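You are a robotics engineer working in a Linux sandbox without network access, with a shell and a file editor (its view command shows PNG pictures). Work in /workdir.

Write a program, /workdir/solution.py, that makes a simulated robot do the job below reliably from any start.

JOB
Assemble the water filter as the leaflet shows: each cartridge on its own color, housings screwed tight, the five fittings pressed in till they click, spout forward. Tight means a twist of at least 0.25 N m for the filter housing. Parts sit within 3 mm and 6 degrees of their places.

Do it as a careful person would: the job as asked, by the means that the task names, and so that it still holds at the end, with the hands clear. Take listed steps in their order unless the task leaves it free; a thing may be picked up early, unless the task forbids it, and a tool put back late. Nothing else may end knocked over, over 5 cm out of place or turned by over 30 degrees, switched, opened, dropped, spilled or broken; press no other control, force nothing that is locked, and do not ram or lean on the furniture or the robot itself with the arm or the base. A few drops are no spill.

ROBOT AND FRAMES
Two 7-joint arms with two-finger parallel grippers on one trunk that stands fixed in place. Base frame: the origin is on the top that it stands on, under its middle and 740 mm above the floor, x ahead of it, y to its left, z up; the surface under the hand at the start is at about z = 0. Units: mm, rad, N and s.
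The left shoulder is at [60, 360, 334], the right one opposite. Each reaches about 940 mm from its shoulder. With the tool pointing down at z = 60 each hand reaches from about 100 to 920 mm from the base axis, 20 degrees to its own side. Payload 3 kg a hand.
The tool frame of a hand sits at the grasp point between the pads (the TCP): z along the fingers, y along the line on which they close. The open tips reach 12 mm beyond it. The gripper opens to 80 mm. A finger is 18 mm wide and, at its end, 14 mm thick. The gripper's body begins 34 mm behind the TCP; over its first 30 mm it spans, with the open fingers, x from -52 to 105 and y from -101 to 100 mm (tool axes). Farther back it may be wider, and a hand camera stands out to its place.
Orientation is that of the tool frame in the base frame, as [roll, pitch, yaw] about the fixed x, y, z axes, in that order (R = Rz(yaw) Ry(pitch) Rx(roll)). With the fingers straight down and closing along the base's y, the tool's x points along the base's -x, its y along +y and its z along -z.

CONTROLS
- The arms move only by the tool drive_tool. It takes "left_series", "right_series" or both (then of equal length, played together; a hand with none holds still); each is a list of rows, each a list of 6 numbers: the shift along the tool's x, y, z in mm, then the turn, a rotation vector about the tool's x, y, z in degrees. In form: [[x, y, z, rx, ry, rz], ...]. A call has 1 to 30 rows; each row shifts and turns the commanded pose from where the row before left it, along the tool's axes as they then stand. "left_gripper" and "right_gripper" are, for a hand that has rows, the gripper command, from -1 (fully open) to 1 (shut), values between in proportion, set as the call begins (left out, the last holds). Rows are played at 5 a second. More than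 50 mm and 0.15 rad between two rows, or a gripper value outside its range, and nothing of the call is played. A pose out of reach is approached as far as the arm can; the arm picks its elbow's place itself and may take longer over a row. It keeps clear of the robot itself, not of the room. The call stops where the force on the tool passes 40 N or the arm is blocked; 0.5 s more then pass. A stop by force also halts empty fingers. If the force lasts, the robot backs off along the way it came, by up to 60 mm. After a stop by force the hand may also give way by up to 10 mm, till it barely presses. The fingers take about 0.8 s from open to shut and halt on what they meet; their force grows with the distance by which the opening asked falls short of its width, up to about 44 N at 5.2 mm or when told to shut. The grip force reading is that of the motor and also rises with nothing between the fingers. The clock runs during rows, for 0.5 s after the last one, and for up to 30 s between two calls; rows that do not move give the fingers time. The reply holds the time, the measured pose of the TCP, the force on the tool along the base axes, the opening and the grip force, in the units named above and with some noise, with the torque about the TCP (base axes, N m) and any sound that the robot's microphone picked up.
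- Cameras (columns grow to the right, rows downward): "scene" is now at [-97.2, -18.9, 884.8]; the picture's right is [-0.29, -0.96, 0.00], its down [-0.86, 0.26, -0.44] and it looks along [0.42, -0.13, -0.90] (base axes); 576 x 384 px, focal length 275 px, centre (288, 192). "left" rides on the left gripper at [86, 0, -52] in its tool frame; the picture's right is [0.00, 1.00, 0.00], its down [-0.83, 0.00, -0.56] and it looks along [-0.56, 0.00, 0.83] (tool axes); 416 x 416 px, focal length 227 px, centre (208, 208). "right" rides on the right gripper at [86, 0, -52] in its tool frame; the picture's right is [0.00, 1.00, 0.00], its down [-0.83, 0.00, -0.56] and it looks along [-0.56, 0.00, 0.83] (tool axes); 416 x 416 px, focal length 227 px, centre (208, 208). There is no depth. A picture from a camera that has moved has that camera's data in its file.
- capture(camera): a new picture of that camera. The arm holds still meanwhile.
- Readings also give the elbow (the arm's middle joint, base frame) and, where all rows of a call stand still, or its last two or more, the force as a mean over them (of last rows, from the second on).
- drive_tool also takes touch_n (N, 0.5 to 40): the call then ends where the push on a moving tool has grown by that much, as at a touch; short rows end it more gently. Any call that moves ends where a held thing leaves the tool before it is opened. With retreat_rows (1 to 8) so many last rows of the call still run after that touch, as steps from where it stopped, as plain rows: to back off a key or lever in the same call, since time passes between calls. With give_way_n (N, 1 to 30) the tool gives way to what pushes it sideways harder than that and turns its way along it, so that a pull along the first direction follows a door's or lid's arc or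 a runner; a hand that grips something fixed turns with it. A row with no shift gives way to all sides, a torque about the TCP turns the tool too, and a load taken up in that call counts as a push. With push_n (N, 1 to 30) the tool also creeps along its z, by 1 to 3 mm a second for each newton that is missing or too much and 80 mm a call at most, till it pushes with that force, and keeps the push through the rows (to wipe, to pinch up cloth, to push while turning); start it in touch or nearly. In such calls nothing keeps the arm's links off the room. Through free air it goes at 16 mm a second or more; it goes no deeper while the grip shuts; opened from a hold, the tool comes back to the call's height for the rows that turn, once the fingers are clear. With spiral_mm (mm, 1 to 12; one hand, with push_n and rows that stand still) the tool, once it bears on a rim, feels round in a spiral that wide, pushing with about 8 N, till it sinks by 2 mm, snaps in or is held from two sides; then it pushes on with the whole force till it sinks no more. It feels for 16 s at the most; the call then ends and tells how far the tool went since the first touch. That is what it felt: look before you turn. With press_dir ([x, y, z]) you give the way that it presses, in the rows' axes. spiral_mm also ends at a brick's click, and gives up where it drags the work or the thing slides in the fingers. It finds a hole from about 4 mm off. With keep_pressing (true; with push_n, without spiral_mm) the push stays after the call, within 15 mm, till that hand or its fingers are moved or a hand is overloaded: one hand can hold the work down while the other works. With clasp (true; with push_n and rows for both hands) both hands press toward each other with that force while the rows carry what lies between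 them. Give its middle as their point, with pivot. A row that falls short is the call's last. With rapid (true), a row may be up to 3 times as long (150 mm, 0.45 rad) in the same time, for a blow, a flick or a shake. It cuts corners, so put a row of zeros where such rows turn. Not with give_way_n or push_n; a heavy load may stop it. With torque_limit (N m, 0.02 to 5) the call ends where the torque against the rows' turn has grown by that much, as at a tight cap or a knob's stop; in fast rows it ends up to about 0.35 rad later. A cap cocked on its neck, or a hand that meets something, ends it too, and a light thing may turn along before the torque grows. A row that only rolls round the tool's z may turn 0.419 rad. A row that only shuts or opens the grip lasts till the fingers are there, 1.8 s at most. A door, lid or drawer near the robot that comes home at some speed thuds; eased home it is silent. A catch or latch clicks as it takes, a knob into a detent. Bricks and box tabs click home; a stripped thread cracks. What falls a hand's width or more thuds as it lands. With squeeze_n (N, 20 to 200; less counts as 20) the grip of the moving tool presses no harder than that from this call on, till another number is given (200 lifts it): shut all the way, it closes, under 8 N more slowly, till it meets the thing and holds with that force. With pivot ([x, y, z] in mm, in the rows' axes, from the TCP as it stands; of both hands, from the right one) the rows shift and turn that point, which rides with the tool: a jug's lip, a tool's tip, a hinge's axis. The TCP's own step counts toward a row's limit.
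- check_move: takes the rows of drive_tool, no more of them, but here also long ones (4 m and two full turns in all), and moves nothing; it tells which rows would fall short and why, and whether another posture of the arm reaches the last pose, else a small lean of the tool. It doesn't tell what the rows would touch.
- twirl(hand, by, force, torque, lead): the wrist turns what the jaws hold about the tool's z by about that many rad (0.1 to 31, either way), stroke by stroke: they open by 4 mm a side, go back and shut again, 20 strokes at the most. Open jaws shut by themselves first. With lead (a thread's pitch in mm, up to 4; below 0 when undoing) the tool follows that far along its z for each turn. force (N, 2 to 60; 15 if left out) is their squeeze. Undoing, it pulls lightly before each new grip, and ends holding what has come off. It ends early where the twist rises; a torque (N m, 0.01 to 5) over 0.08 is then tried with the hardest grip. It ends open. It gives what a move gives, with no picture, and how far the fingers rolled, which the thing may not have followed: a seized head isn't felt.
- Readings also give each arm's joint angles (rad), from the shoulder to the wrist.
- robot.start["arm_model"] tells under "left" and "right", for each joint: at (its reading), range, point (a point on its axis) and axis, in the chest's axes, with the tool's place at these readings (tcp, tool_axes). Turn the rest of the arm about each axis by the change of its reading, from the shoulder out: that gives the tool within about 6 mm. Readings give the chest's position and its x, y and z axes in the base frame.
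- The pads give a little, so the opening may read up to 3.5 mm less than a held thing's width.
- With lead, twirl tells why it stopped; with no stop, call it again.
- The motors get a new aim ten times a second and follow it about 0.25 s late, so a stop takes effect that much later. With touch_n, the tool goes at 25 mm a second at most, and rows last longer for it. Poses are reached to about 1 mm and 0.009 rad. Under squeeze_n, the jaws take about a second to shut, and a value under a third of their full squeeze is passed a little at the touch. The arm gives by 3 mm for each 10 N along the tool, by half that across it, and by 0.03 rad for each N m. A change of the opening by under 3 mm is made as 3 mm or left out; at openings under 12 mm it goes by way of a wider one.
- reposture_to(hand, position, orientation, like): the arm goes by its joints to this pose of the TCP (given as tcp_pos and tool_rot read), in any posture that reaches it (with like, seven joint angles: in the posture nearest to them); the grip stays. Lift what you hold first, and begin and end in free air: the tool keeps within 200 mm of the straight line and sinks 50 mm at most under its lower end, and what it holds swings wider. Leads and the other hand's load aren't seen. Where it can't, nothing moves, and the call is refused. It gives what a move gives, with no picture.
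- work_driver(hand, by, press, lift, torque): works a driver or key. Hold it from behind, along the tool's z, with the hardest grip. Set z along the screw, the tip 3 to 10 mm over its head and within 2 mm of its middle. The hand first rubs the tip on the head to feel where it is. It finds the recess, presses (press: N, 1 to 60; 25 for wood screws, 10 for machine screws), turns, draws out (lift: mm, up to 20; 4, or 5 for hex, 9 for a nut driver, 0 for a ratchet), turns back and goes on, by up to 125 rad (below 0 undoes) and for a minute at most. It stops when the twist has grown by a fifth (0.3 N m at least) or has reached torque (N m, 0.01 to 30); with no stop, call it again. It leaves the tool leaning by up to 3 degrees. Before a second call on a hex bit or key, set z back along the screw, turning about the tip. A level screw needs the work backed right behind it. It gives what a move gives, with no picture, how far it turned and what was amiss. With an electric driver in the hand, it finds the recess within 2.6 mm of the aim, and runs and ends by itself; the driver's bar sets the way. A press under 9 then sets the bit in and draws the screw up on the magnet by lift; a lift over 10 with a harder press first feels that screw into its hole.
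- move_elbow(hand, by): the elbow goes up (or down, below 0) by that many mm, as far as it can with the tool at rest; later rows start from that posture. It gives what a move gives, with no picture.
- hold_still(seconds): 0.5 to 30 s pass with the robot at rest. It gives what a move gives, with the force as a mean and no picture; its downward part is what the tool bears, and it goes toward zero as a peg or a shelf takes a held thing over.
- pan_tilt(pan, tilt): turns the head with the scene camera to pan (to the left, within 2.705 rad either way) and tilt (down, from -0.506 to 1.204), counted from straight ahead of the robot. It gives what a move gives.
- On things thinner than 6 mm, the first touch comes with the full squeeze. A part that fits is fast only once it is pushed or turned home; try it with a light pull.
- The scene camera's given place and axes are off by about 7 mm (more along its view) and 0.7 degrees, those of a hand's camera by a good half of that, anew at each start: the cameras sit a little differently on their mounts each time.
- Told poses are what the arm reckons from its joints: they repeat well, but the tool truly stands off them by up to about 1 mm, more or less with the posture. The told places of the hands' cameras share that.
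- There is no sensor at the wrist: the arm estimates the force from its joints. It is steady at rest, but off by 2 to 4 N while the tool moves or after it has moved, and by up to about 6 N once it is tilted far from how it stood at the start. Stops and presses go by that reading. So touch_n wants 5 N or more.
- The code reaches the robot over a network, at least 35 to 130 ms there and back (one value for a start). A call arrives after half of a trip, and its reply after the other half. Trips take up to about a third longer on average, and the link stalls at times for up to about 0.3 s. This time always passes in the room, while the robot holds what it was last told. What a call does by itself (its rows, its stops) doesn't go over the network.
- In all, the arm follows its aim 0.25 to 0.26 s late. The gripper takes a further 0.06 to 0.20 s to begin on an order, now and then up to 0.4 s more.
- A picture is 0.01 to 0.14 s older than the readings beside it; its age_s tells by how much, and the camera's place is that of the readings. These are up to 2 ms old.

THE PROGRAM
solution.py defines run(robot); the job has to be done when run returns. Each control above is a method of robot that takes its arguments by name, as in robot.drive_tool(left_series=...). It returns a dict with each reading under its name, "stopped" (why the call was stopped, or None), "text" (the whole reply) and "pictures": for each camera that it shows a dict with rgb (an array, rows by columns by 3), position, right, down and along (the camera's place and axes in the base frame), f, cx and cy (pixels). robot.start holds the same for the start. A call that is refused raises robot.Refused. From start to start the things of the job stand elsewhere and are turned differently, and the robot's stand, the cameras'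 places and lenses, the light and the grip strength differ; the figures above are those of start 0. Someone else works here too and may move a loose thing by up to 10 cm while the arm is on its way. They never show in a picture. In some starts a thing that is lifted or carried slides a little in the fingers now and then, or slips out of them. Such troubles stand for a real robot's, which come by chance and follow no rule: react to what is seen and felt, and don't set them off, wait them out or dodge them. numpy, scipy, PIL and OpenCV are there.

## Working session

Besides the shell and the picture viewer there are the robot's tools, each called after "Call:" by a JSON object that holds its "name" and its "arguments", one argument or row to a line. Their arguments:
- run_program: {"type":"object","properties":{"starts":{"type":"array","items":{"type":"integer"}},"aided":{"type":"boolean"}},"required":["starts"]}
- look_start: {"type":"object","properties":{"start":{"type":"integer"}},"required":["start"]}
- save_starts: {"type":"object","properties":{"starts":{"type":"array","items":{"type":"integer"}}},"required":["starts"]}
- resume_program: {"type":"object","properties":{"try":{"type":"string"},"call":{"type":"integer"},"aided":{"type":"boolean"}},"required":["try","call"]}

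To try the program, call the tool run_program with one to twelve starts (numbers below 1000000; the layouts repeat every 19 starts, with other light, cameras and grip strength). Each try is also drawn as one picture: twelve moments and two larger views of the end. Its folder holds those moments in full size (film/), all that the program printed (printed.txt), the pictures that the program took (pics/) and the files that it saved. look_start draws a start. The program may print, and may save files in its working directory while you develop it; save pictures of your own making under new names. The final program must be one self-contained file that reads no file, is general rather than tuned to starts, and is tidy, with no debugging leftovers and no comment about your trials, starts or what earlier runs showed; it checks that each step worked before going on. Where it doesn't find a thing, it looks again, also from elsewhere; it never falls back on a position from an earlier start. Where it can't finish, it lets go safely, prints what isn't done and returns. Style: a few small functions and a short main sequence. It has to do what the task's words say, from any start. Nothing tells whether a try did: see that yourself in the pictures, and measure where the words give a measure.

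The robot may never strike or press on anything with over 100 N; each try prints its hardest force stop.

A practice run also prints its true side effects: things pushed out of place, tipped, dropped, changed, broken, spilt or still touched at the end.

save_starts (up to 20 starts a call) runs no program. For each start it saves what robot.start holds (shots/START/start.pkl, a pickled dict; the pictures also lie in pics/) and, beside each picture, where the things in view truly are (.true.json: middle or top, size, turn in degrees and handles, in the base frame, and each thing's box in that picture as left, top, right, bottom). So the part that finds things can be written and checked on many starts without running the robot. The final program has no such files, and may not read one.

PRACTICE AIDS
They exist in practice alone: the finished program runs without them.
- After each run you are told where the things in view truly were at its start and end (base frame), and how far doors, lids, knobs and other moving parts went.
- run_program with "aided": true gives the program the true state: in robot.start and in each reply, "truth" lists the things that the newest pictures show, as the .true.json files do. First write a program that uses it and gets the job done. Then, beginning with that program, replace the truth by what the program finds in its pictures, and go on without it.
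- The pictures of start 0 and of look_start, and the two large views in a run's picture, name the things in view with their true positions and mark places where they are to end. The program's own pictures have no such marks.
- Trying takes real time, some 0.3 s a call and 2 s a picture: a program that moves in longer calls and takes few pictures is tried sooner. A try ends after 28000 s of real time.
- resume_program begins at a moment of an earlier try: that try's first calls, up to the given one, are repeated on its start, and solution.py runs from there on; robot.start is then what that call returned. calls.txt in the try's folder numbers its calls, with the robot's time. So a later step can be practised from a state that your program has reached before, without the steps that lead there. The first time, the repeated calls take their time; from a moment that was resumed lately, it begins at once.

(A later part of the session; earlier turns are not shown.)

```bash
cd /workdir && cat src/f_* src/g_*
```

```text
# ---------------------------------------------------------------- planning how a part gets to its seat

Grip = namedtuple("Grip", "frame width play cost upright")   # upright: fit for putting the part onto a peg or into a hole
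Hold = namedtuple("Hold", "cost arm grip tool rise q")       # q: the posture at rise mm above the tool's pose
Stop = namedtuple("Stop", "pose cost fixture")               # fixture: the thing that takes the part, if it is not set down
TIP_ROOM, LAST_RESORT = 2.0, 2.0


def tip_reach(tilt):
    """How far the finger tips reach below the TCP when the hand leans about its closing line."""
    return 12 * abs(np.cos(tilt)) + 9 * abs(np.sin(tilt))


def side_grips(width, height, tilts, cost=0.0, upright=True, lying=np.inf, top=np.inf, frame=np.eye(4), play=10):
    """Grips across a part at a height, with the hand leaning from the part's axis by the tilts, to either side.

    lying is the height of the axis when the part lies, top the part's length: with them the grips are
    moved so that the tips clear the table when the part lies or stands on its head.
    """
    grips = []
    for tilt in sorted({sign * t * DEG for t in tilts for sign in (1, -1)}):
        aside = max(tip_reach(np.pi / 2 - tilt) + TIP_ROOM - lying, 0) * (abs(tilt) > 35 * DEG)
        z = min(height, top - tip_reach(tilt) - TIP_ROOM) if abs(tilt) > 115 * DEG else height
        grips.append(Grip(frame @ shift(np.sign(tilt) * aside, 0, z) @ turn("y", tilt) @ DOWN, width, play,
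                          cost + 0.5 * min(abs(tilt), 1.5), upright and abs(tilt) < 80 * DEG))
    return grips


def end_grips(model, lying, rolls=(0,)):
    """Grips from end to end of a lying fitting."""
    return [Grip(shift(z=model.middle[2]) @ turn("z", roll) @ shift(max(tip_reach(tilt) + TIP_ROOM + 1 - lying, 0)) @ turn("z", tilt)
                 @ turn("x", flip) @ turn("y", -np.pi / 2), model.high[2], 10, LAST_RESORT, False)
            for roll in rolls for flip in (np.pi / 2, -np.pi / 2) for tilt in np.radians((-40, -20, 0, 20, 40))]


def pinches(part, floor):
    """Grips from any side on a small part as it lies, good enough to get it out of a tight spot."""
    body = apply(part.pose, np.vstack([move_balls(p.frame, ball_grid([0], [0], p.half[2] * spread(5), 0))[:, :3] for p in part.model.hull]))
    grips = []
    for yaw in circle(24):
        across = shift(*np.median(body, 0)[:2]) @ turn("z", yaw)
        points = apply(inv(across) @ part.pose, part.model.points)
        low, high = points[:, 1].min(), points[:, 1].max()
        for tilt, raised in itertools.product(np.radians((-30, 0, 30)), (0, 4, 9)):
            tool = across @ shift(0, (low + high) / 2, floor + tip_reach(tilt) + TIP_ROOM + raised) @ turn("y", tilt) @ DOWN
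            grips.append(Grip(inv(part.pose) @ tool, high - low, 6, 2 * LAST_RESORT + raised / 2 + (high - low) / 10, False))
    return grips


def fitting_grips(model, lying, head, neck):
    """The grips of a round fitting; head and neck are each a width and a height."""
    return (side_grips(*head, ANY_TILT, lying=lying, top=model.high[2])
            + side_grips(*neck, (60, 75, 90, 110, 130), LAST_RESORT, False, lying) + end_grips(model, lying))


def ring_grips():
    """Grips on a ring's wall, and by its faces for when it stands on edge."""
    wall = [grip for tilt in (0, 15, 35) for side in (1, -1)
            for grip in side_grips(5, tip_reach(tilt * DEG) + 1, [tilt], tilt / 20, frame=shift(y=26.9 * side), play=7)]
    return wall + [Grip(shift(0, 31 * side, 2.5) @ turn("x", side * np.pi / 2), 5, 8, LAST_RESORT, False) for side in (1, -1)]


class Kind:
    """How a kind of part is handled.

    stops are the leans at which it may be set down, each with its risk; above is how high over its seat
    the hand takes it before it is screwed on or let go, and rim how much higher it may get caught.
    """

    def __init__(self, model, grips, stops, above=0.0, rim=STEM, reversible=False):
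        self.model, self.above, self.rim, self.balls = model, above, rim, body_balls(model)
        self.stops = [(turn("x", angle * DEG), risk) for angle, risk in stops.items()]
        self.grips = grips + [grip._replace(play=5, cost=grip.cost + LAST_RESORT) for grip in grips]
        self.symmetries = turn("z", circle(24 if model.round else 1))
        if reversible:
            self.symmetries = np.vstack([self.symmetries, shift(z=model.high[2]) @ turn("x", np.pi) @ self.symmetries])


ANY_TILT = (0, 10, 20, 32, 45, 60, 75, 90, 110, 135, 149)
RING_KIND = Kind(RING, ring_grips(), {0: 0, 60: 3}, 17.5, 0)
HOUSING_KIND = Kind(HOUSING, side_grips(35, 103, [0]) + side_grips(35, 105, (25, 45, 55), 1.0, False) + side_grips(35, 101, (75, 90), 1.0, False)
                    + side_grips(56, 79, (45, 55), 0, False) + side_grips(56, 70, (70, 90), 0, False, 11)
                    + side_grips(56, 25, (110,), 0, False, 11) + side_grips(56, 9, [130], 0, False), {0: 0, 90: 1}, 6, 3.3)
CARTRIDGE_KINDS = {paint: Kind(model, side_grips(37.3, 63, (0, 15, 30)) + side_grips(37.3, 63, (45, 60, 75, 90), upright=False),
                               {0: 0, 90: 1}, 0, PEG_TOP - BASE_TOP, True) for paint, model in CARTRIDGES.items()}
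GAUGE_KIND = Kind(GAUGE, fitting_grips(GAUGE, 19, (37.7, 30), (37.7, 20)), {55: 0, 90: 1, 103: 2})
KNOB_KIND = Kind(KNOB, fitting_grips(KNOB, 14.6, (29.2, 26), (29.2, 15)), {90: 0, 104: 1})
STOPPER_KIND = Kind(STOPPER, fitting_grips(STOPPER, 9, (21.7, 28), (18, 14)), {82: 0, 104: 1})
ELBOW_KIND = Kind(ELBOW, [grip for a in (np.pi / 2, -np.pi / 2)
                          for grip in side_grips(34.2, 30.5, ANY_TILT, lying=9, top=39.8, frame=shift(8.1) @ turn("z", a))]
                  + [grip for a in (0, np.pi) for grip in side_grips(18, 30.5, (45, 60, 90), LAST_RESORT, lying=9, frame=turn("z", a))]
                  + [grip for a in circle(12) for grip in side_grips(18, 11, (65, 90, 115), LAST_RESORT, False, 9, frame=turn("z", a))]
                  + end_grips(ELBOW, 9, circle(12)), {90: 0, 270: 0, 104: 1, 256: 1})
SPOUT_KIND = Kind(SPOUT, side_grips(8.6, 94, (0, 15, 30), frame=turn("z", np.pi)) + side_grips(8.6, 94, (0, 15, 30), 1.8)
                  + [grip for a in (np.pi / 2, -np.pi / 2)
                     for grip in side_grips(60.6, 85, (0, 45, 60, 75, 90), 1.2, lying=5, frame=shift(-26) @ turn("z", a))],
                  {90: 3, 270: 3})


class Part(Thing):
    def __init__(self, name, kind, place):
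        super().__init__(name, kind.model)
        self.kind, self.place = kind, place     # place: its seat in the frame of the filter base
        self.fast = self.done = False           # felt to be home, and also seen there
        self.tried = []                         # the tool poses at which it was handled so far

    def tries(self, tool):
        return sum(norm(difference(tool, earlier) / (15, 15, 15, 0.3, 0.3, 0.3)) < 1 for earlier in self.tried)


def way_down(arm, part, grip, pose, tool, q):
    """From how high the hand comes down to a tool pose, its posture up there, and the links' least room on the way."""
    hand, rises = hand_balls(grip.width + grip.play), np.arange(20, 175, 12)
    balls = move_balls(shift(z=rises) @ tool, np.vstack([hand, move_balls(inv(grip.frame), part.kind.balls)]))
    gaps = arm.cell.distance(balls, [part])
    gaps[:, :len(hand)] = np.minimum(gaps[:, :len(hand)], part.model.distance(pose, balls[:, :len(hand)]))
    count = ((gaps.min(1) > 15) & (rises > 40)).argmax() + 1
    if count == 1 or gaps[:count, :len(hand)].min() < 0.3:
        return 0, q, 0
    way = arm.kin.follow(q, shift(z=rises[:count]) @ tool)
    return (rises[count - 1], way[-1], arm.room(way, hand[:1], skip=[part])[0].min()) if len(way) == count else (0, q, 0)


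def find_hold(arm, part, grip, pose):
    """The best way for an arm to come straight down to a grip on the part at this pose, or None."""
    cell, hand = arm.cell, hand_balls(grip.width + grip.play)
    tools = pose @ part.kind.symmetries @ grip.frame
    tools = tools[(lean(tools) > 95 * DEG) & (move_balls(tools, hand) @ (0, 0, 1, -1) > 0.5).all(-1)]
    if not len(tools) or norm(pose[:3, 3] - arm.kin.shoulder[:3, 3]) > 950:
        return None
    balls = move_balls(shift(z=np.array([0, 6, 20, 45])[:, None]) @ tools, hand)
    room = cell.distance(balls, [part]).min(-1)
    free = (room.min(0) > 0.3) & (part.model.distance(pose, balls).min((0, 2)) > 0.3)
    options = []
    for tool, gap in zip(tools[free], room[1:, free].min(0)):
        if part.tries(tool) < 2:
            q = arm.kin.postures(tool, 0.09)
            cost = strain(q) + 3 * ramp(gap, 8, 0) + 3 * part.tries(tool)
            options += [(cost[i], tool, q[i]) for i in np.argsort(cost)[:24:3]]
    options = sorted(options, key=lambda option: option[0])[:60]
    if not options:
        return None
    room = arm.room(np.array([q for _, _, q in options]), hand[:1], skip=[part])[0]
    options = [(cost + 2 * ramp(gap, 35, 10), tool, q) for (cost, tool, q), gap in zip(options, room) if gap > 10]
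    for cost, tool, q in sorted(options, key=lambda option: option[0])[:6]:
        rise, q, gap = way_down(arm, part, grip, pose, tool, q)
        if gap > 10:
            return Hold(cost + strain(q) / 2 + 6 * ramp(gap, 28, 12), arm, grip, tool, rise, q)
    return None


def free_spots(cell, part, count=14):
    """Level spots with room for the part and for a hand, as (x, y, z) with a cost each."""
    spots = np.mgrid[110:720:10, -590:600:10].reshape(2, -1).T + (0, cell.base.pose[1, 3])
    floor = floor_under(spots, cell.things).reshape(61, -1)
    steps = cv2.morphologyEx(floor, cv2.MORPH_GRADIENT, np.ones((3, 3))) > 1
    low, tall = ((cell.distance(np.c_[spots, np.full((len(spots), 2), (z, 0))], [part]) < gap).reshape(floor.shape) for z, gap in ((16, 4.5), (80, 9)))
    low[-1] = low[:, 0] = low[:, -1] = True
    level, room, hand_room = (10 * cv2.distanceTransform(np.uint8(~mask), cv2.DIST_L2, 5).ravel() for mask in (steps, low, tall))
    cost = 2 * ramp(room - part.model.radius, 70, 15) + 3 * ramp(hand_room, 190, 80) + norm(spots - cell.base.pose[:2, 3]) / 400
    cost += sum(2 * ramp(norm(spots - arm.kin.shoulder[:2, 3]), 330, 200) for arm in cell.arms)
    cost[(level < 0.8 * part.model.radius + 8) | (room < part.model.radius + 15)] = np.inf
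    found = []
    while len(found) < count and np.isfinite(cost.min()):
        best = cost.argmin()
        found.append((np.r_[spots[best], floor.flat[best]], cost[best]))
        cost[norm(spots - spots[best]) < 70] = np.inf
    return found


def stopovers(cell, part, turns):
    """Where the part can be left to be gripped anew: on free spots in these turns, and a fitting also in the peg board."""
    stops = [Stop(pose, cost + risk, None) for spot, cost in free_spots(cell, part) for rest, risk in turns for pose in
             part.model.set_down(turn("z", circle(1 if part.model.round and rest[2, 2] > 0.99 else 8)) @ rest, spot)]
    for hole in cell.peg_holes() if part.model in FITTINGS else []:
        if cell.distance(move_balls(hole, ball_grid([0], [0], [25], 5)), [part, cell.peg_board]) > 15:
            stops += [Stop(hole @ turn("z", a), 1.5, cell.peg_board) for a in circle(1 if part.model.round else 12)]
    return stops


def first_move(cell, part, stops, grips, exits=None):
    """The first move on the cheapest way from stops[0] to stops[1]: the holds at its two ends, and the stop that it leads to.

    The graph's nodes are the stops and the ways of holding the part; each hold is an edge between the two.
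    With exits, the way may end at any of the further stops, at those costs.
    """
    poses, n, holds = np.array([stop.pose for stop in stops]), len(stops), {}
    holders = [(arm, grip) for arm in cell.arms for grip in grips]
    risks, fixtures = np.array([stop.cost for stop in stops]), np.array([stop.fixture is not None for stop in stops])
    floors = floor_under(poses[:, :2, 3], cell.things) * ~fixtures

    def true_cost(a, b):
        i, j = min(a, b), max(a, b)
        if j < n:
            return exits[j - 2]
        if (i, j) not in holds:
            holds[i, j] = find_hold(holders[j - n][0], part, holders[j - n][1], poses[i])
        return 2 + holds[i, j].cost + (holds[i, j].grip.cost + risks[i]) / 2 if holds[i, j] else 0

    cost = np.zeros((n + len(holders),) * 2)
    for j, (arm, grip) in enumerate(holders, n):
        if grip.cost < LAST_RESORT or true_cost(0, j):
            up = np.einsum("pi,sij->psj", poses[:, 2], part.kind.symmetries @ grip.frame)
            hand = hand_balls(grip.width + grip.play)
            lowest = (up[..., :3] @ hand[:, :3].T + up[..., 3:] - hand[:, 3]).min(-1)
            away = norm(poses[:, :2, 3] - arm.kin.shoulder[:2, 3])
            possible = ((lowest > floors[:, None]) & (up[..., 2] < -0.1)).any(1) & (away < 850) & (grip.upright | ~fixtures)
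            cost[:n, j] = possible * (3 + (grip.cost + risks) / 2 + ramp(np.abs(away - 520), 120, 300))
            cost[0, j], cost[1, j] = true_cost(0, j), exits is None and cost[1, j] and true_cost(1, j)
    if exits is not None:
        cost[1, 2:n] = exits
    path = cheapest_path(cost, true_cost, 800)
    if not path:
        raise Setback("no way of gripping it was found")
    return holds[0, path[1]], holds[path[2], path[1]], stops[path[2]]


def plan(cell, part):
    """The next move that takes the part toward its seat."""
    ends = [Stop(part.pose, 0, None), Stop(shift(z=part.kind.above) @ cell.seat(part), 0, cell.base)]
    return first_move(cell, part, ends + stopovers(cell, part, part.kind.stops), part.kind.grips)


def plan_aside(cell, part, space):
    """A move that takes the part out of a space (given as balls) to a free place."""
    stops = stopovers(cell, part, part.kind.stops if part.model in (SPOUT, RING) else [(shift(*-part.pose[:3, 3]) @ part.pose, 0)])
    gaps = np.array([part.model.distance(stop.pose, space).min() for stop in stops])
    floor = apply(part.pose, part.model.points)[:, 2].min()
    grips = part.kind.grips + (pinches(part, floor) if part.model.radius < 29 else [])
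    return first_move(cell, part, [Stop(part.pose, 0, None)] * 2 + stops, grips, (gaps > 12) * (0.1 + 4 * ramp(gaps, 40, 12)))


def space_of(hold):
    """Balls round the arm and the hand as they come down to a hold."""
    links, hand = hold.arm.kin.balls(hold.q, hand_balls(hold.grip.width + hold.grip.play))
    return np.vstack([np.vstack([links, hand]) - (0, 0, drop, 0) for drop in np.linspace(0, hold.rise, 4)])


# ---------------------------------------------------------------- finding things

FOUND = 0.2         # the least match at which a thing counts as seen


def camera_pose(point, yaw, slant, distance):
    """The tool pose from which the hand's camera looks at a point, at a slant from the vertical."""
    return shift(*point) @ turn("z", yaw) @ turn("y", np.pi - slant) @ turn("z", np.pi / 2) @ shift(z=-distance) @ inv(CAMERA_MOUNT)


def take_picture(cell, choices):
    """Take a picture from the best of some (cost, arm, tool pose) that is free and in reach."""
    options = []
    for cost, arm, tool in sorted(choices, key=lambda choice: choice[0])[:150]:
        q = arm.kin.postures(tool, 0.15)
        costs = cost + strain(q) + effort(q, arm.q) / 2 + (effort(arm.other.q, PARKED) > 0.4)
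        options += [(costs[i], arm, q[i]) for i in np.argsort(costs)[:12:4]]
    free = (option for option in sorted(options, key=lambda option: option[0]) if min(option[1].room(option[2], option[1].outline())) > 22)
    for _, arm, q in itertools.islice(free, 0, 16, 4):
        with contextlib.suppress(Setback):
            arm.travel(q)
            return arm.capture()
    raise Setback("there is no free place to look from")


def look(cell, thing, distance, slants, arms=None):
    """Pictures of a thing from different sides, one for each slant (in degrees)."""
    point, views = thing.middle(), []
    for wanted in slants:
        choices = []
        for yaw, off, further in itertools.product(circle(12), (0, -15, -30), (0, 60)):
            tool = camera_pose(point, yaw, (wanted + off) * DEG, distance + further)
            if cell.distance(move_balls(tool, PALM_BALLS[::3])).min() > 22:
                ray = (tool @ CAMERA_MOUNT)[:3, 3] - point
                sight = cell.distance(np.c_[point + np.linspace(0.07, 1, 24)[:, None] * ray, np.zeros(24)], [thing]).min()
                alike = sum(ramp(-ray @ view.camera[:3, 2] / norm(ray), 0.5, 1) for view in views)
                choices += [(5 * ramp(sight, 10, -2) + 6 * alike - off / 12 + further / 60, arm, tool) for arm in arms or cell.arms]
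        views.append(take_picture(cell, choices))
    return views


def survey(cell):
    """Pictures of the whole table from high up."""
    views = []
    for arm in sorted(cell.arms, key=lambda arm: -effort(arm.q, PARKED)):
        for y in np.sign(arm.kin.shoulder[1, 3]) * np.array([80, 300, 520]):
            choices = [(abs(yaw) + up / 50, arm, camera_pose((415, y, 0), yaw, 13 * DEG, 480 + up)) for yaw in (0, -0.5, 0.5) for up in (0, 50)]
            views.append(take_picture(cell, choices))
    return views


def best_place(cell, thing, views, extent=None):
    """How well and where the pictures show a thing: near its last place or, with extent, anywhere that far round it."""
    model = thing.model
    others = [other for other in cell.things if other is not thing and not (thing is cell.base and getattr(other, "done", False))]
    centre = thing.middle() if thing.pose is not None else np.array([390, 0 if cell.base.pose is None else cell.base.pose[1, 3]])
    best = (0, None)
    if isinstance(thing, Part):
        places = [cell.seat(thing)] + (cell.peg_holes() if model in FITTINGS else [])
        places = [place for place in places if (extent or norm(place[:2, 3] - centre[:2]) < model.radius)
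                  and overlap(model, place, [other for other in others if isinstance(other, Part)]) < 3]
        if places:
            score, pose = search_at(model, views, others, places)
            best = (score + 0.2 * (score > FOUND / 2) * (thing.fast or (model is SPOUT and score > FOUND)), pose)
    if extent:
        return search(model, views, others, centre, extent, best)
    return search_near(model, views, others, centre, higher(best, polish(model, thing.pose, views, others, 4)))


def locate(cell, thing):
    """Find a thing anew and closely: where it was, else round about, else anywhere on the table."""
    radius = thing.model.radius
    for extent in (None, (170, 170), (400, 1200)):
        if extent and (thing.pose is not None or extent[0] > 200):
            views = look(cell, thing, 330 + radius, (20, 20)) if extent[0] < 200 else survey(cell)
            score, pose = best_place(cell, thing, views, extent)
            if score < FOUND:
                continue
            thing.pose = pose
        if thing.pose is not None:
            views = look(cell, thing, 125 + 1.2 * radius, (50, 50, 25)[:3 if thing.model in FITTINGS else 2])
            score, pose = best_place(cell, thing, views)
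            if score > FOUND:
                thing.pose = squared(thing.model, pose)
                return
    raise Setback("it was not found")


def squared(model, pose):
    """The same pose of a round model, turned about its axis so that its y is level."""
    return pose @ turn("z", np.arctan2(pose[2, 1], pose[2, 0])) if model.round and np.sin(lean(pose)) > 0.05 else pose


def heading_error(cell, part):
    return 0.0 if part.model.round else heading(inv(cell.seat(part)) @ part.pose)


def in_seat(cell, part):
    """Whether a part stands in its seat, though perhaps not yet home."""
    T = inv(cell.seat(part)) @ part.pose
    x, y, z = apply(T, part.model.middle[None])[0] - apply(turn("z", heading(T)), part.model.middle[None])[0]
    upright = lean(T) < 8 * DEG or (part.model in CARTRIDGES.values() and lean(T) > 172 * DEG)
    return upright and np.hypot(x, y) < 6 and z < 4 + part.kind.rim / 2 + 6 * (part.model is HOUSING)


def find_parts(cell, views):
    """Find all the parts that are still loose, the big ones first."""
    loose = [thing for thing in cell.all if isinstance(thing, Part) and not thing.fast]
    for part in loose:
        part.pose = None
    for part in sorted(loose, key=lambda part: -part.model.radius * (part.model is not SPOUT)):
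        score, pose = best_place(cell, part, views, (330, 640))
        part.pose = pose if score > FOUND else None


def look_over(cell):
    """Look at the whole table again: at the base with what is on it, at the peg board and at the loose parts."""
    views = survey(cell)
    for thing in (cell.base, cell.peg_board):
        score, pose = best_place(cell, thing, views, (130, 130))
        thing.pose = pose if score > FOUND / 2 else thing.pose
    for part in (thing for thing in cell.all if isinstance(thing, Part) and thing.fast):
        part.pose = cell.seat(part)
    find_parts(cell, views)


def take_stock(cell, parts):
    """Find everything on the table, and calibrate the hands' cameras on the filter base."""
    unseen = Thing("unseen things", Model([box((150, 760), (-700, 700), (0, 140)), box((480, 760), (-450, 450), (0, 262))]))
    furniture = [cell.base, cell.peg_board, Thing("rib board", RIB_BOARD), Thing("leaflet", LEAFLET)]
    cell.all += [unseen] + furniture + parts
    with cell.supposing({unseen: shift()}):
        views = survey(cell)
    for thing in furniture:
        score, thing.pose = best_place(cell, thing, views, (330, 640))
        if score < FOUND:
            raise Setback(f"the {thing.name} was not found")
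        if thing is cell.base:
            with cell.supposing({unseen: shift()}):
                close = [view for arm in cell.arms for view in look(cell, thing, 260, (40, 40, 40), [arm])]
            thing.pose = fit(BASE, thing.pose, views + close, (10, 6, 3, 2, 1, 1), FLAT, arms=cell.arms)
            for view in views:
                view.mask_hand()
    find_parts(cell, views)
```

```bash
cd /workdir && cat src/h_* src/i_*; cat x_debug.py; cat ed.py build.py par.sh; cat v/o1 v/o2
```

```text
# ---------------------------------------------------------------- handling the parts

TWIST = 0.38        # N m, well over what counts as tight


def raised(pose, height):
    return shift(z=height) @ pose


def refit(cell, thing, view, play, pivot=None, reaches=(5, 3, 1.5, 1)):
    """Fit a thing to one picture, from its known pose on. Returns how well it matches before and after, and the pose."""
    others = [other for other in neighbours(thing.model, thing.pose, cell.things) if other is not thing]
    pose = fit(thing.model, thing.pose, [view], reaches, play, pivot, others)
    return [match(thing.model, p[None], [view], others=others)[0, 0] for p in (thing.pose, pose)], pose


def sighted(cell, thing, view, play):
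    """The motion that takes a thing from its known pose to where this hand's camera sees it."""
    (_, score), pose = refit(cell, thing, view, play)
    if score < FOUND / 2.5 or norm(pose[:3, 3] - thing.pose[:3, 3]) > 8:
        raise Setback(f"the {thing.name} is not where it was")
    return pose @ inv(thing.pose)


def hover(hold):
    """Bring the hand to above a hold, and take a picture from there."""
    hold.arm.travel(hold.q)
    hold.arm.ceiling = hold.arm.pose[2, 3]
    return hold.arm.capture()


def lower(arm, goal, gentle=8.0):
    """Go straight down to a pose, the last stretch slowly, and stop at a touch. Returns the height still to go."""
    over = raised(goal, max(arm.pose[2, 3] - goal[2, 3] - 5, gentle))
    if arm.slide(over, touch_n=15) and arm.slide(raised(goal, gentle), touch_n=12):
        arm.slide(goal, 1.5, touch_n=7)
    return arm.pose[2, 3] - goal[2, 3]


def lift(arm):
    """Go straight up to where the hand came down from."""
    if arm.ceiling > arm.pose[2, 3] + 2 and not arm.slide(raised(arm.pose, arm.ceiling - arm.pose[2, 3]), 15):
        raise Setback("the hand could not be lifted")


def push(arm, force, **options):
    arm.rows(np.zeros((8, 6)), push_n=force, press_dir=(-arm.pose[2, :3]).tolist(), **options)


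@contextlib.contextmanager
def holding(cell, part, hold):
    """Come down on a part and grip it; afterwards, whatever happens, let go of it and draw the hand up."""
    arm, grip = hold.arm, hold.grip
    opening = min(grip.width + grip.play, 80)
    try:
        arm.grip(opening)
        correction = sighted(cell, part, hover(hold), (30, 30, 0, 0, 0, 0))
        if lower(arm, correction @ hold.tool) > 3:
            raise Setback("the hand met something on its way down")
        if not 1.5 < arm.grip(0) < opening - 2 or (grip.cost < 2 * LAST_RESORT and abs(arm.read("opening") - grip.width) > 5):
            raise Setback("the fingers did not close on it")
        arm.carry(part, shift(*difference(arm.pose, correction @ hold.tool)[:3] * (1, 0, 1)) @ inv(grip.frame))
        yield
    except Setback:
        part.failures.append(hold.tool)
        if arm.held:
            lower(arm, raised(arm.pose, -arm.pose[2, 3]))
        raise
    finally:
        arm.let_go(opening)
        lift(arm)


def check_grip(cell, arm, view):
    """See how the held part sits in the fingers now."""
    part = arm.held
    (before, after), pose = refit(cell, part, view, (3, 0, 3, 0, 0.05, 0), arm.pose)
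    if after > before + 0.1 and part.model.radius > 30:
        part.pose = pose
    if part.model is SPOUT:
        part.pose = refit(cell, part, view, (0, 0, 0, 0, 0, 0.2), part.pose)[1]
    arm.carry(part, inv(arm.pose) @ part.pose)


def guide_in(arm, part, tool, force):
    """Lower a part onto its peg or into its hole; if it meets the rim, feel round for the way in."""
    rim = part.kind.rim
    if lower(arm, raised(tool, -3), rim + 9) - 3 > rim / 2 or part.model is HOUSING:
        push(arm, force, spiral_mm=5)
    if arm.pose[2, 3] - tool[2, 3] > max(rim / 2 + 2, 7):
        raise Setback("it did not go in")


def screw_tight(cell, arm):
    """Screw the held housing down. Returns whether it got tight."""
    for _ in range(3):
        reply = cell.call("twirl", hand=arm.side, by=14, force=30, torque=TWIST, lead=2)
        if "rose to the torque" in reply["text"]:
            return True
    return False


def fasten(cell, arm, part, clicks):
    """Screw or press home a part that is held in its seat. clicks: how many had been heard before it got there."""
    if part.model is HOUSING:
        part.fast = screw_tight(cell, arm)
    elif part.model in FITTINGS:
        for force in (22, 30):
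            if cell.clicks == clicks:
                push(arm, force)
        part.fast = cell.clicks > clicks
    else:
        push(arm, 22)
        part.fast = True


def put(cell, part, hold, stop):
    """Take the held part to a stop, and set it down or fit it there."""
    arm = hold.arm
    lift(arm)
    view, clicks = hover(hold), cell.clicks
    check_grip(cell, arm, view)
    tool = hold.tool @ inv(hold.grip.frame) @ inv(arm.in_hand)
    if stop.fixture:
        tool = sighted(cell, stop.fixture, view, (30, 30, 0, 0, 0, 0.03)) @ tool
    if not stop.fixture or part.model is RING:
        if lower(arm, raised(tool, -7), 14) > 15:
            raise Setback("something is in the way where it is to go")
    elif stop.fixture is cell.base:
        guide_in(arm, part, tool, 10 if part.model is HOUSING else 20)
        fasten(cell, arm, part, clicks)
    else:
        guide_in(arm, part, tool, 8)
    if stop.fixture is cell.base:
        arm.carry(part, inv(arm.pose) @ cell.seat(part))


def move(cell, part, start, end, stop):
    """Take a part from where it is to a stop; if that goes wrong, put it back."""
    in_hole = any(norm(hole[:3, 3] - part.pose[:3, 3]) < 6 for hole in cell.peg_holes())
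    origin, part.fast = Stop(part.pose, 0, cell.peg_board if in_hole else None), False
    with holding(cell, part, start):
        try:
            put(cell, part, end, stop)
        except Setback:
            part.failures.append(end.tool)
            if start.arm.held:
                put(cell, part, start, origin)
                start.arm.held = None
            raise


def refasten(cell, part):
    """Grip a part that is in its seat, turn it to its heading, and screw or press it home."""
    holds = [find_hold(arm, part, grip, part.pose) for arm in cell.arms for grip in part.kind.grips if grip.upright]
    if not any(holds):
        raise Setback("no way of gripping it in its seat was found")
    hold = min(filter(None, holds), key=lambda hold: hold.cost + hold.grip.cost)
    seat, arm, clicks = cell.seat(part), hold.arm, cell.clicks
    twist = seat @ turn("z", -heading_error(cell, part)) @ inv(seat)
    with holding(cell, part, hold):
        if not part.model.round:
            arm.slide(twist @ arm.pose, torque_limit=0.5)
        if not part.fast:
            fasten(cell, arm, part, clicks)


# ---------------------------------------------------------------- the job

def leaflet_steps():
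    """The parts, step by step as the leaflet has them."""
    def fitting(name, kind, port, turned=0):
        return Part(name, kind, shift(*PORTS[port], PORT_TOP - STEM) @ turn("z", turned * DEG))

    cartridges = {"white": "sediment cartridge", "black": "carbon cartridge", "green": "mineral cartridge"}
    return [[Part("seal ring", RING_KIND, shift(*at, BASE_TOP)) for at in NECKS.values()],
            [Part(name, CARTRIDGE_KINDS[paint], shift(*NECKS[paint], BASE_TOP)) for paint, name in cartridges.items()],
            [Part("filter housing", HOUSING_KIND, shift(*at, 44.5)) for at in NECKS.values()],
            [fitting("inlet elbow", ELBOW_KIND, "blue", 90), fitting("pressure gauge", GAUGE_KIND, "brass"),
             fitting("flush stopper", STOPPER_KIND, "red"), fitting("tap knob", KNOB_KIND, "black")],
            [fitting("filter spout", SPOUT_KIND, "white")]]


def next_move(cell, part):
    """The part to move next for this one's sake, and the move: its own plan if there is one, else a move that makes room."""
    with contextlib.suppress(Setback):
        return part, plan(cell, part)
    for other in sorted(neighbours(part.model, part.pose, cell.things, 130), key=lambda thing: -thing.model.radius):
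        if isinstance(other, Part) and other is not part and not other.fast:
            with contextlib.suppress(Setback):
                with cell.supposing({other: None}):
                    start, end, _ = plan(cell, part)
                locate(cell, other)
                return other, plan_aside(cell, other, np.vstack([space_of(start), space_of(end)]))
    return part, plan_aside(cell, part, np.r_[part.middle(), 40][None])


def fit_part(cell, part):
    """Look at a part and do the next thing that it needs, until it is seen in its seat and was felt to be fast."""
    for _ in range(6):
        locate(cell, part)
        if not in_seat(cell, part):
            mover, plan_of_move = next_move(cell, part)
            move(cell, mover, *plan_of_move)
        elif part.model is not RING and (not part.fast or abs(heading_error(cell, part)) > 4 * DEG):
            refasten(cell, part)
        else:
            part.done, part.fast, part.pose = True, True, cell.seat(part)
            return


def free_hemmed_in(cell, earlier, step):
    """Move those of a step's parts off the filter base that could not be gripped once the earlier ones stand on it."""
    space = np.vstack([move_balls(cell.seat(part), part.kind.balls) for part in earlier]) + (0, 0, 0, 70)
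    for part in step:
        if part.pose is not None and part.model.distance(part.pose, space).min() < 0:
            with cell.supposing({other: cell.seat(other) for other in earlier}):
                free = any(find_hold(arm, part, grip, part.pose) for grip in part.kind.grips for arm in cell.arms)
            if not free:
                with contextlib.suppress(Setback):
                    locate(cell, part)
                    move(cell, part, *plan_aside(cell, part, space))


def do_step(cell, step):
    """Fit the parts of one step, in several rounds; after a setback, the table is looked over anew."""
    for _ in range(6):
        for part in step:
            try:
                if not part.done:
                    fit_part(cell, part)
            except Setback as setback:
                print(f"{part.name}: {setback}")
        if all(part.done for part in step):
            return
        with contextlib.suppress(Setback):
            look_over(cell)
    raise Setback("a step of the leaflet could not be finished")


def run(robot):
    cell, steps = Cell(robot), leaflet_steps()
    parts = sum(steps, [])
    try:
        take_stock(cell, parts)
        for number, step in enumerate(steps, 1):
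            if step[0].model is not RING and number < len(steps):
                free_hemmed_in(cell, sum(steps[:number], []), steps[number])
            do_step(cell, step)
    except Setback as setback:
        print(f"Stopped: {setback}")
    for arm in cell.arms:
        with contextlib.suppress(Setback):
            arm.travel(PARKED)
    left = [part.name for part in parts if not part.done]
    print("Not done: " + ", ".join(left) if left else "The water filter is assembled.")


# ================================================================ development harness
import sys, time, pickle, traceback
np.set_printoptions(precision=1, suppress=True, linewidth=200)
class Spy:
    def __init__(s, robot): s.r=robot; s.start=robot.start; s.Refused=robot.Refused; s.n=0; s.truth=robot.start.get('truth') or []; s.t=0; s.last=robot.start; s.log=[]
    def __getattr__(s, name):
        def f(**k):
            s.n+=1; h=k.get('hand') or ('left' if 'left_series' in k else 'right')
            if name=='reposture_to':
                c=CELL[0]; a=c.arms[h=='right']
                e=dict(n=s.n,side=h,q=a.q,other=a.other.q,goal=np.array(k['like']),op=float(a.read('opening')),hand=a.outline(),held=a.held and a.held.name,things=[(t.name,t.pose) for t in c.things if t is not a.held],got=None); s.log.append(e)
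            try: r=getattr(s.r,name)(**k)
            except s.Refused as x: print('  #%d %s REFUSED %s'%(s.n,name,str(x)[:100])); s.n-=1; raise
            if name=='reposture_to': e['got']=np.array(r[h+'_joint angles']); e['dt']=r['time']-s.t
            if r.get('truth'): s.truth=r['truth']
            if name=='capture': s.pic=r['pictures'][k['camera']]; return r
            s.t=r.get('time',s.t); s.last=r
            extra=' '.join(l for l in r['text'].split('\n') if l and not l.startswith(('left','right','time','chest','head','stops so')))
            for a,b in (('; the commanded pose now lies on the row\'s line, as far along as the tool got',''),('; the commanded pose is now the measured one',''),('the force on the tool changed by as much as was asked','touch'),(' (right hand)',''),(' (left hand)',''),('it sank and bears again, or is held from two sides','sank/held'),('tool went since the first touch','went')): extra=extra.replace(a,b)
            if extra or 'push_n' in k or VERBOSE[0] and name!='reposture_to': print('  #%d t%.0f %s%s'%(s.n,s.t,name[:5],k.get('push_n','')),h[0],np.array(r[h+'_tcp_pos']),'F',np.array(r[h+'_ft_force']).round(),'op',r[h+'_opening'],extra[:200])
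            return r
        return f
VERBOSE=[0]; SPY=[]; CELL=[]
_ci=Cell.__init__
def _cell(s,r): _ci(s,r); CELL.append(s)
Cell.__init__=_cell
def true_of(thing, pose=None):
    pose=thing.pose if pose is None else pose
    c=[t for t in SPY[0].truth if t['name']==thing.name or thing.name in t['name']]
    if pose is None: return ''
    m=apply(pose,thing.model.middle[None])[0]; s='at %s lean %.0f'%(m.round(),lean(pose)/DEG)+('' if thing.model.round else ' hd %.0f'%(heading(pose)/DEG))
    if not c: return s
    t=min(c,key=lambda t:norm(m-t['centre']))
    return s+' err %s tilt %s'%(m-t['centre'],t['tilt'])+('' if thing.model.round else ' yaw %.0f'%(t['yaw']+90))
_View=View.__init__
def _init(s,picture,arm): _View(s,picture,arm); s.rgb=picture['rgb']; s.n=SPY[0].n; s.pic=picture
View.__init__=_init
def snap(view,items,tag):
    k=2; im=cv2.resize(view.rgb[...,::-1],None,fx=k,fy=k,interpolation=cv2.INTER_CUBIC)
    for m,T in items:
        if T is None: continue
        l=outline(m,T[None],view); uv=view.project(apply(inv(view.camera)@T,l.points[0]))[l.weight[0]>0]
        for p in (uv+.5)*k-.5: cv2.circle(im,tuple(int(x) for x in np.clip(p,-9999,9999)*8),8,(255,0,255),-1,cv2.LINE_AA,3)
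    im=np.ascontiguousarray(im[::-1,::-1]); cv2.putText(im,tag,(5,60),0,.9,(0,255,255),2); cv2.imwrite(f'v{view.n:04d}.jpg',im,[1,80])
def state(cell,thing): return [(t.name,t.pose,(getattr(t,'done',0),getattr(t,'fast',0)),t is thing) for t in cell.all]
def dump(name,cell,thing,views,**k):
    pickle.dump(dict(name=thing.name,pose=thing.pose,things=state(cell,thing),truth=SPY[0].truth,qs=[a.q for a in cell.arms],
        views=[(v.pic,v.arm.side,v.tool,v.opening) for v in views],ce=[a.camera_error for a in cell.arms],**k),open(f'{name}{SPY[0].n:04d}.pkl','wb'))
_best=best_place
def best_place(cell,thing,views,extent=None):
    t=time.process_time(); s,P=_best(cell,thing,views,extent)
    print(' #%d %s %s %.2f'%(SPY[0].n,'see' if len(views)<6 else 'survey',thing.name,s),true_of(thing,P) if P is not None and len(views)!=6 else '' if P is None else '%s lean %.0f'%(apply(P,thing.model.middle[None])[0].round(),lean(P)/DEG),extent if extent and len(views)<6 else '')
    if len(views)<6 or thing is cell.base:
        dump('b',cell,thing,views,extent=extent,result=P)
        for v in views: snap(v,[(thing.model,P)],thing.name)
    return s,P
_refit=refit; ITEMS={}
def refit(cell,thing,view,play,*a,**k):
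    s,P=_refit(cell,thing,view,play,*a,**k); d=difference(thing.pose,P); held=view.arm.held is thing
    print(' #%d %s %s %.2f>%.2f by %s %.1fdeg;'%(SPY[0].n,'held' if held else 'refit',thing.name,*s,(apply(P,thing.model.middle[None])[0]-thing.middle()),norm(d[3:])/DEG),true_of(thing,P))
    ITEMS.setdefault(view.n,[]).append((thing.model,P)); snap(view,ITEMS[view.n],thing.name); dump('h' if held else 'r',cell,thing,[view],result=P)
    return s,P
_move=move
def move(cell,o,a,b,stop):
    G=a.grip.frame
    print('#%d t%.0f MOVE %s: %s tilt %.0f w%.0f/%.0f cost %.1f,%.1f,%.1f rise %.0f,%.0f -> %s %s lean %.0f'%(SPY[0].n,SPY[0].t,o.name,a.arm.side,np.arccos(-G[2,2])/DEG*np.sign(G[2,0]+1e-6),
        a.grip.width,a.grip.play,a.grip.cost,a.cost,b.cost,a.rise,b.rise,stop.fixture and stop.fixture.name,stop.pose[:3,3].round(),lean(stop.pose)/DEG))
    return _move(cell,o,a,b,stop)
_next=next_move
def next_move(cell,part):
    dump('p',cell,part,[],failures=part.failures); t=time.process_time()
    try: return _next(cell,part)
    finally:
        if time.process_time()-t>15: print('  slow plan %.0f'%(time.process_time()-t))
_ref=refasten
def refasten(cell,part): print('#%d t%.0f REFASTEN %s fast %s'%(SPY[0].n,SPY[0].t,part.name,part.fast)); return _ref(cell,part)
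_lower=lower
def lower(arm,goal,*a):
    r=_lower(arm,goal,*a)
    if arm.held: print('  #%d lowered %.1f'%(SPY[0].n,r),(arm.pose[:2,3]-goal[:2,3]))
    return r
_route=Arm.route
def route(s,goal):
    try: return _route(s,goal)
    except Setback: pickle.dump(dict(side=s.side,q=s.q,other=s.other.q,goal=goal,hand=s.outline(),things=[(t.name,t.pose) for t in s.cell.things if t is not s.held]),open('noway%04d.pkl'%SPY[0].n,'wb')); raise
Arm.route=route
def _sbi(s,*a):
    Exception.__init__(s,*a)
    if 'no way of gripping it was' not in a[0] and not isinstance(s,Refusal): print('  #%d SETBACK'%SPY[0].n,a[0][:120])
Setback.__init__=_sbi
_run=run
def run(robot):
    real=sys.stdout; sys.stdout=open('out.txt','w',buffering=1); SPY.append(Spy(robot)); t=time.time()
    try: _run(SPY[0])
    except Exception: traceback.print_exc(file=sys.stdout); print('CRASH',file=real)
    pickle.dump(SPY[0].log,open('moves.pkl','wb'))
    print('END t%.0f real %.0f cpu %.0f'%(SPY[0].t,time.time()-t,time.process_time())); sys.stdout=real
    L=open('out.txt').read().split('\n'); print(L[-2],'setbacks',sum('SETBACK' in l for l in L),L[-3])
def sub(f,a,b,n=1):
    f=f if '/' in f or f.startswith(('x_','t')) else [p for p in __import__('glob').glob(f'src/{f}_*.py')][0]
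    s=open(f).read(); assert s.count(a)>=1,(f,a); open(f,'w').write(s.replace(a,b) if n==0 else s.replace(a,b,n))
def func(f,name,new):
    "replace a top-level function (or a method when name starts with spaces)"
    import re,glob
    f=glob.glob(f'src/{f}_*.py')[0]; s=open(f).read(); ind=name[:len(name)-len(name.lstrip())]; name=name.strip()
    m=re.search(rf'^{ind}def {name}\(.*?\n(?=\n+{ind}\S|\n+\S|\n*\Z)',s,re.S|re.M); assert m,name
    open(f,'w').write(s[:m.start()]+new.strip('\n')+'\n'+s[m.end():])
import sys,glob
parts=sorted(glob.glob('src/[a-i]_*.py'))
src=''.join(open(p).read() for p in parts)
open('lib.py','w').write(src)
if len(sys.argv)>1: open('solution.py','w').write(src+''.join(open(p).read() for p in sys.argv[1:] if p!='-'))
# par.sh "cmd" : runs cmd on all layouts with two processes
export OMP_NUM_THREADS=1
$1 0 2 4 6 8 10 12 14 16 18 > v/o1 2>&1 &
$1 1 3 5 7 9 11 13 15 17 > v/o2 2>&1; wait; cat v/o1 v/o2 | sort -n -s
```

```bash
cd /workdir && cat v/o1 v/o2; cat th.py; cat ld.py; grep -h -A6 "twirl" runs/012_start13/out.txt | head -60
```

```text
0 144s  rin:r15 rin:r15 rin:l0(2,3) car:r15 car:l0 car:l30 hou:r70>0>r0 hou:r110>90>[route 13s]r55>0>l0 hou:r45>0>l0 elb:{spo}r60>90>[6s]r90!>90>r45>H>[5s]r45! gau:r20[route 17s] sto:r109!>109>r45(0,4) kno:r60>H>[route 5s]l10 spo:r45>H>l15
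1 121s  rin:l15 rin:l15(1,3) rin:r15 car:l30 car:r0 car:l30 hou:r75>0>r0 hou:r55>0>r0 hou:r45>0>r0 elb:{spo}l0>H>[13s]l75>90>[10s][route 8s]l60>H>[route 7s]r10(1,3) gau:{spo}l0>H>[9s]r32 sto:r130!>82>l45 kno:r32 spo:l15
"in-hand offsets from the dumps"
from ld import *
import sys,glob
for run in sorted(glob.glob(f'runs/{sys.argv[1]}_start*')):
    out=''
    for f in sorted(glob.glob(run+'/h*.pkl')):
        d=pickle.load(open(f,'rb')); m=NAMES[d['name']]; mid=apply(d['pose'],m.middle[None])[0]
        c=[t for t in d['truth'] if t['name']==d['name']]
        if not c: out+=f" {d['name'][-4:]}?"; continue
        t=min(c,key=lambda t:norm(mid-t['centre'])); e=np.array(t['centre'])-mid; tool=d['views'][0][2]
        dl=t['tilt']-lean(d['pose'])/DEG
        if m in CARTRIDGES.values(): dl=min(abs(dl),abs(180-t['tilt']-lean(d['pose'])/DEG))
        big=norm(e)>3.5 or abs(dl)>4
        out+=f" {d['name'].split()[-1][:3]}"+(f"#{f[-8:-4]}{(e@tool[:3,:3]).round().astype(int)}z{e[2]:.0f},{dl:.0f}°" if big else '')
    print(run[5:],out)
"load dumps of the harness"
from ds import *
import fake
NAMES={'seal ring':RING,'filter housing':HOUSING,'sediment cartridge':CARTRIDGES['white'],'carbon cartridge':CARTRIDGES['black'],'mineral cartridge':CARTRIDGES['green'],'inlet elbow':ELBOW,'pressure gauge':GAUGE,'flush stopper':STOPPER,'tap knob':KNOB,'filter spout':SPOUT,'filter base':BASE,'peg board':PEG_BOARD,'rib board':RIB_BOARD,'leaflet':LEAFLET,'pole':POLE,'pedestal':PEDESTAL}
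def mkviews(d):
    arms={k:A(k) for k in('left','right')}; V=[]
    for a,c in zip(arms.values(),d['ce']): a.camera_error=c
    for pic,side,tool,op in d['views']:
        a=arms[side]; a.pose=tool; a.op=op; v=View(pic,a); v.rgb=pic['rgb']; V.append(v)
    return V
def load(f):
    d=pickle.load(open(f,'rb')); V=mkviews(d)
    others=[Thing(n,NAMES[n],P) for n,P,_,me in d['things'] if P is not None and not me and n in NAMES]
    return d,V,others
  #268 t619 twirl r [332.5 137.2 145.8] F [ 2. -2. -2.] op 53.6 fingers rolled: 12.497 strokes: 6 stopped: the twist at the wrist rose to the torque asked for
 #274 see filter housing 0.85 at [334. 137.  95.] lean 0 err [ 2.1 -0.2 -0.5] tilt 0 
 #279 see filter housing 0.54 at [ 495. -347.   38.] lean 90 err [ 1.9 -0.7 -0.5] tilt 90 
#279 t636 MOVE filter housing: right tilt -55 w56/10 cost 0.5,0.0,0.4 rise 55,145 -> None [110.  30.   0.] lean 0
 #283 refit filter housing 0.45>0.45 by [0.4 0.  0. ] 0.0deg; at [ 495. -347.   38.] lean 90 err [ 2.3 -0.7 -0.5] tilt 90
 #291 held filter housing 0.12>0.26 by [ 1.3 -0.  -1.4] 1.7deg; at [111.  30. 196.] lean 2 err [ 1.3  0.8 -0.2] tilt 2
  #294 t667 drive r [108.3  29.8  81.7] F [ 3. -0.  2.] op 55.8 stopped in row 6: touch
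--
  #325 t809 twirl r [332.4  49.  147.8] F [ 0.  1. -1.] op 53.9 fingers rolled: 12.444 strokes: 7 stopped: the twist at the wrist rose to the torque asked for
 #331 see filter housing 0.75 at [334.  49.  95.] lean 0 err [ 1.6 -0.1 -0.5] tilt 0 
 #335 see filter housing 0.58 at [453.   1.  28.] lean 90 err [ 0.4  1.  -0.5] tilt 90 
#335 t822 MOVE filter housing: left tilt 70 w56/10 cost 0.6,0.0,0.0 rise 40,55 -> None [420. 360.  10.] lean 0
 #343 refit filter housing 0.34>0.51 by [-1.8  0.8  0. ] 0.0deg; at [452.   2.  28.] lean 90 err [-1.4  1.9 -0.5] tilt 90
 #351 held filter housing 0.17>0.24 by [ 0.2 -0.3  0.6] 2.2deg; at [420. 359. 118.] lean 2 err [-0.1  0.2 -1. ] tilt 0
  #354 t859 drive l [423.2 355.6  78.7] F [-1. -2. -2.] op 54.2 stopped in row 9: touch
--
  #377 t981 twirl l [331.7 -37.  147. ] F [-1. -1.  0.] op 52.7 fingers rolled: 12.654 strokes: 6 stopped: the twist at the wrist rose to the torque asked for
 #383 see filter housing 0.64 at [331. -37.  95.] lean 0 err [ 0.4  0.1 -1.1] tilt 0 
  #389 reposture_to REFUSED it found no way there; nothing moved
 #391 see inlet elbow 0.59 at [ 206. -303.   19.] lean 90 hd 89 err [ 0.6 -1.4 -0. ] tilt 90 yaw -1 
#391 t1002 MOVE inlet elbow: left tilt -90 w34/10 cost 0.8,4.2,0.4 rise 70,40 -> None [458. 420.  19.] lean 90
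  #394 reposture_to REFUSED it found no way there; nothing moved
  #395 reposture_to REFUSED it found no way there; nothing moved
```

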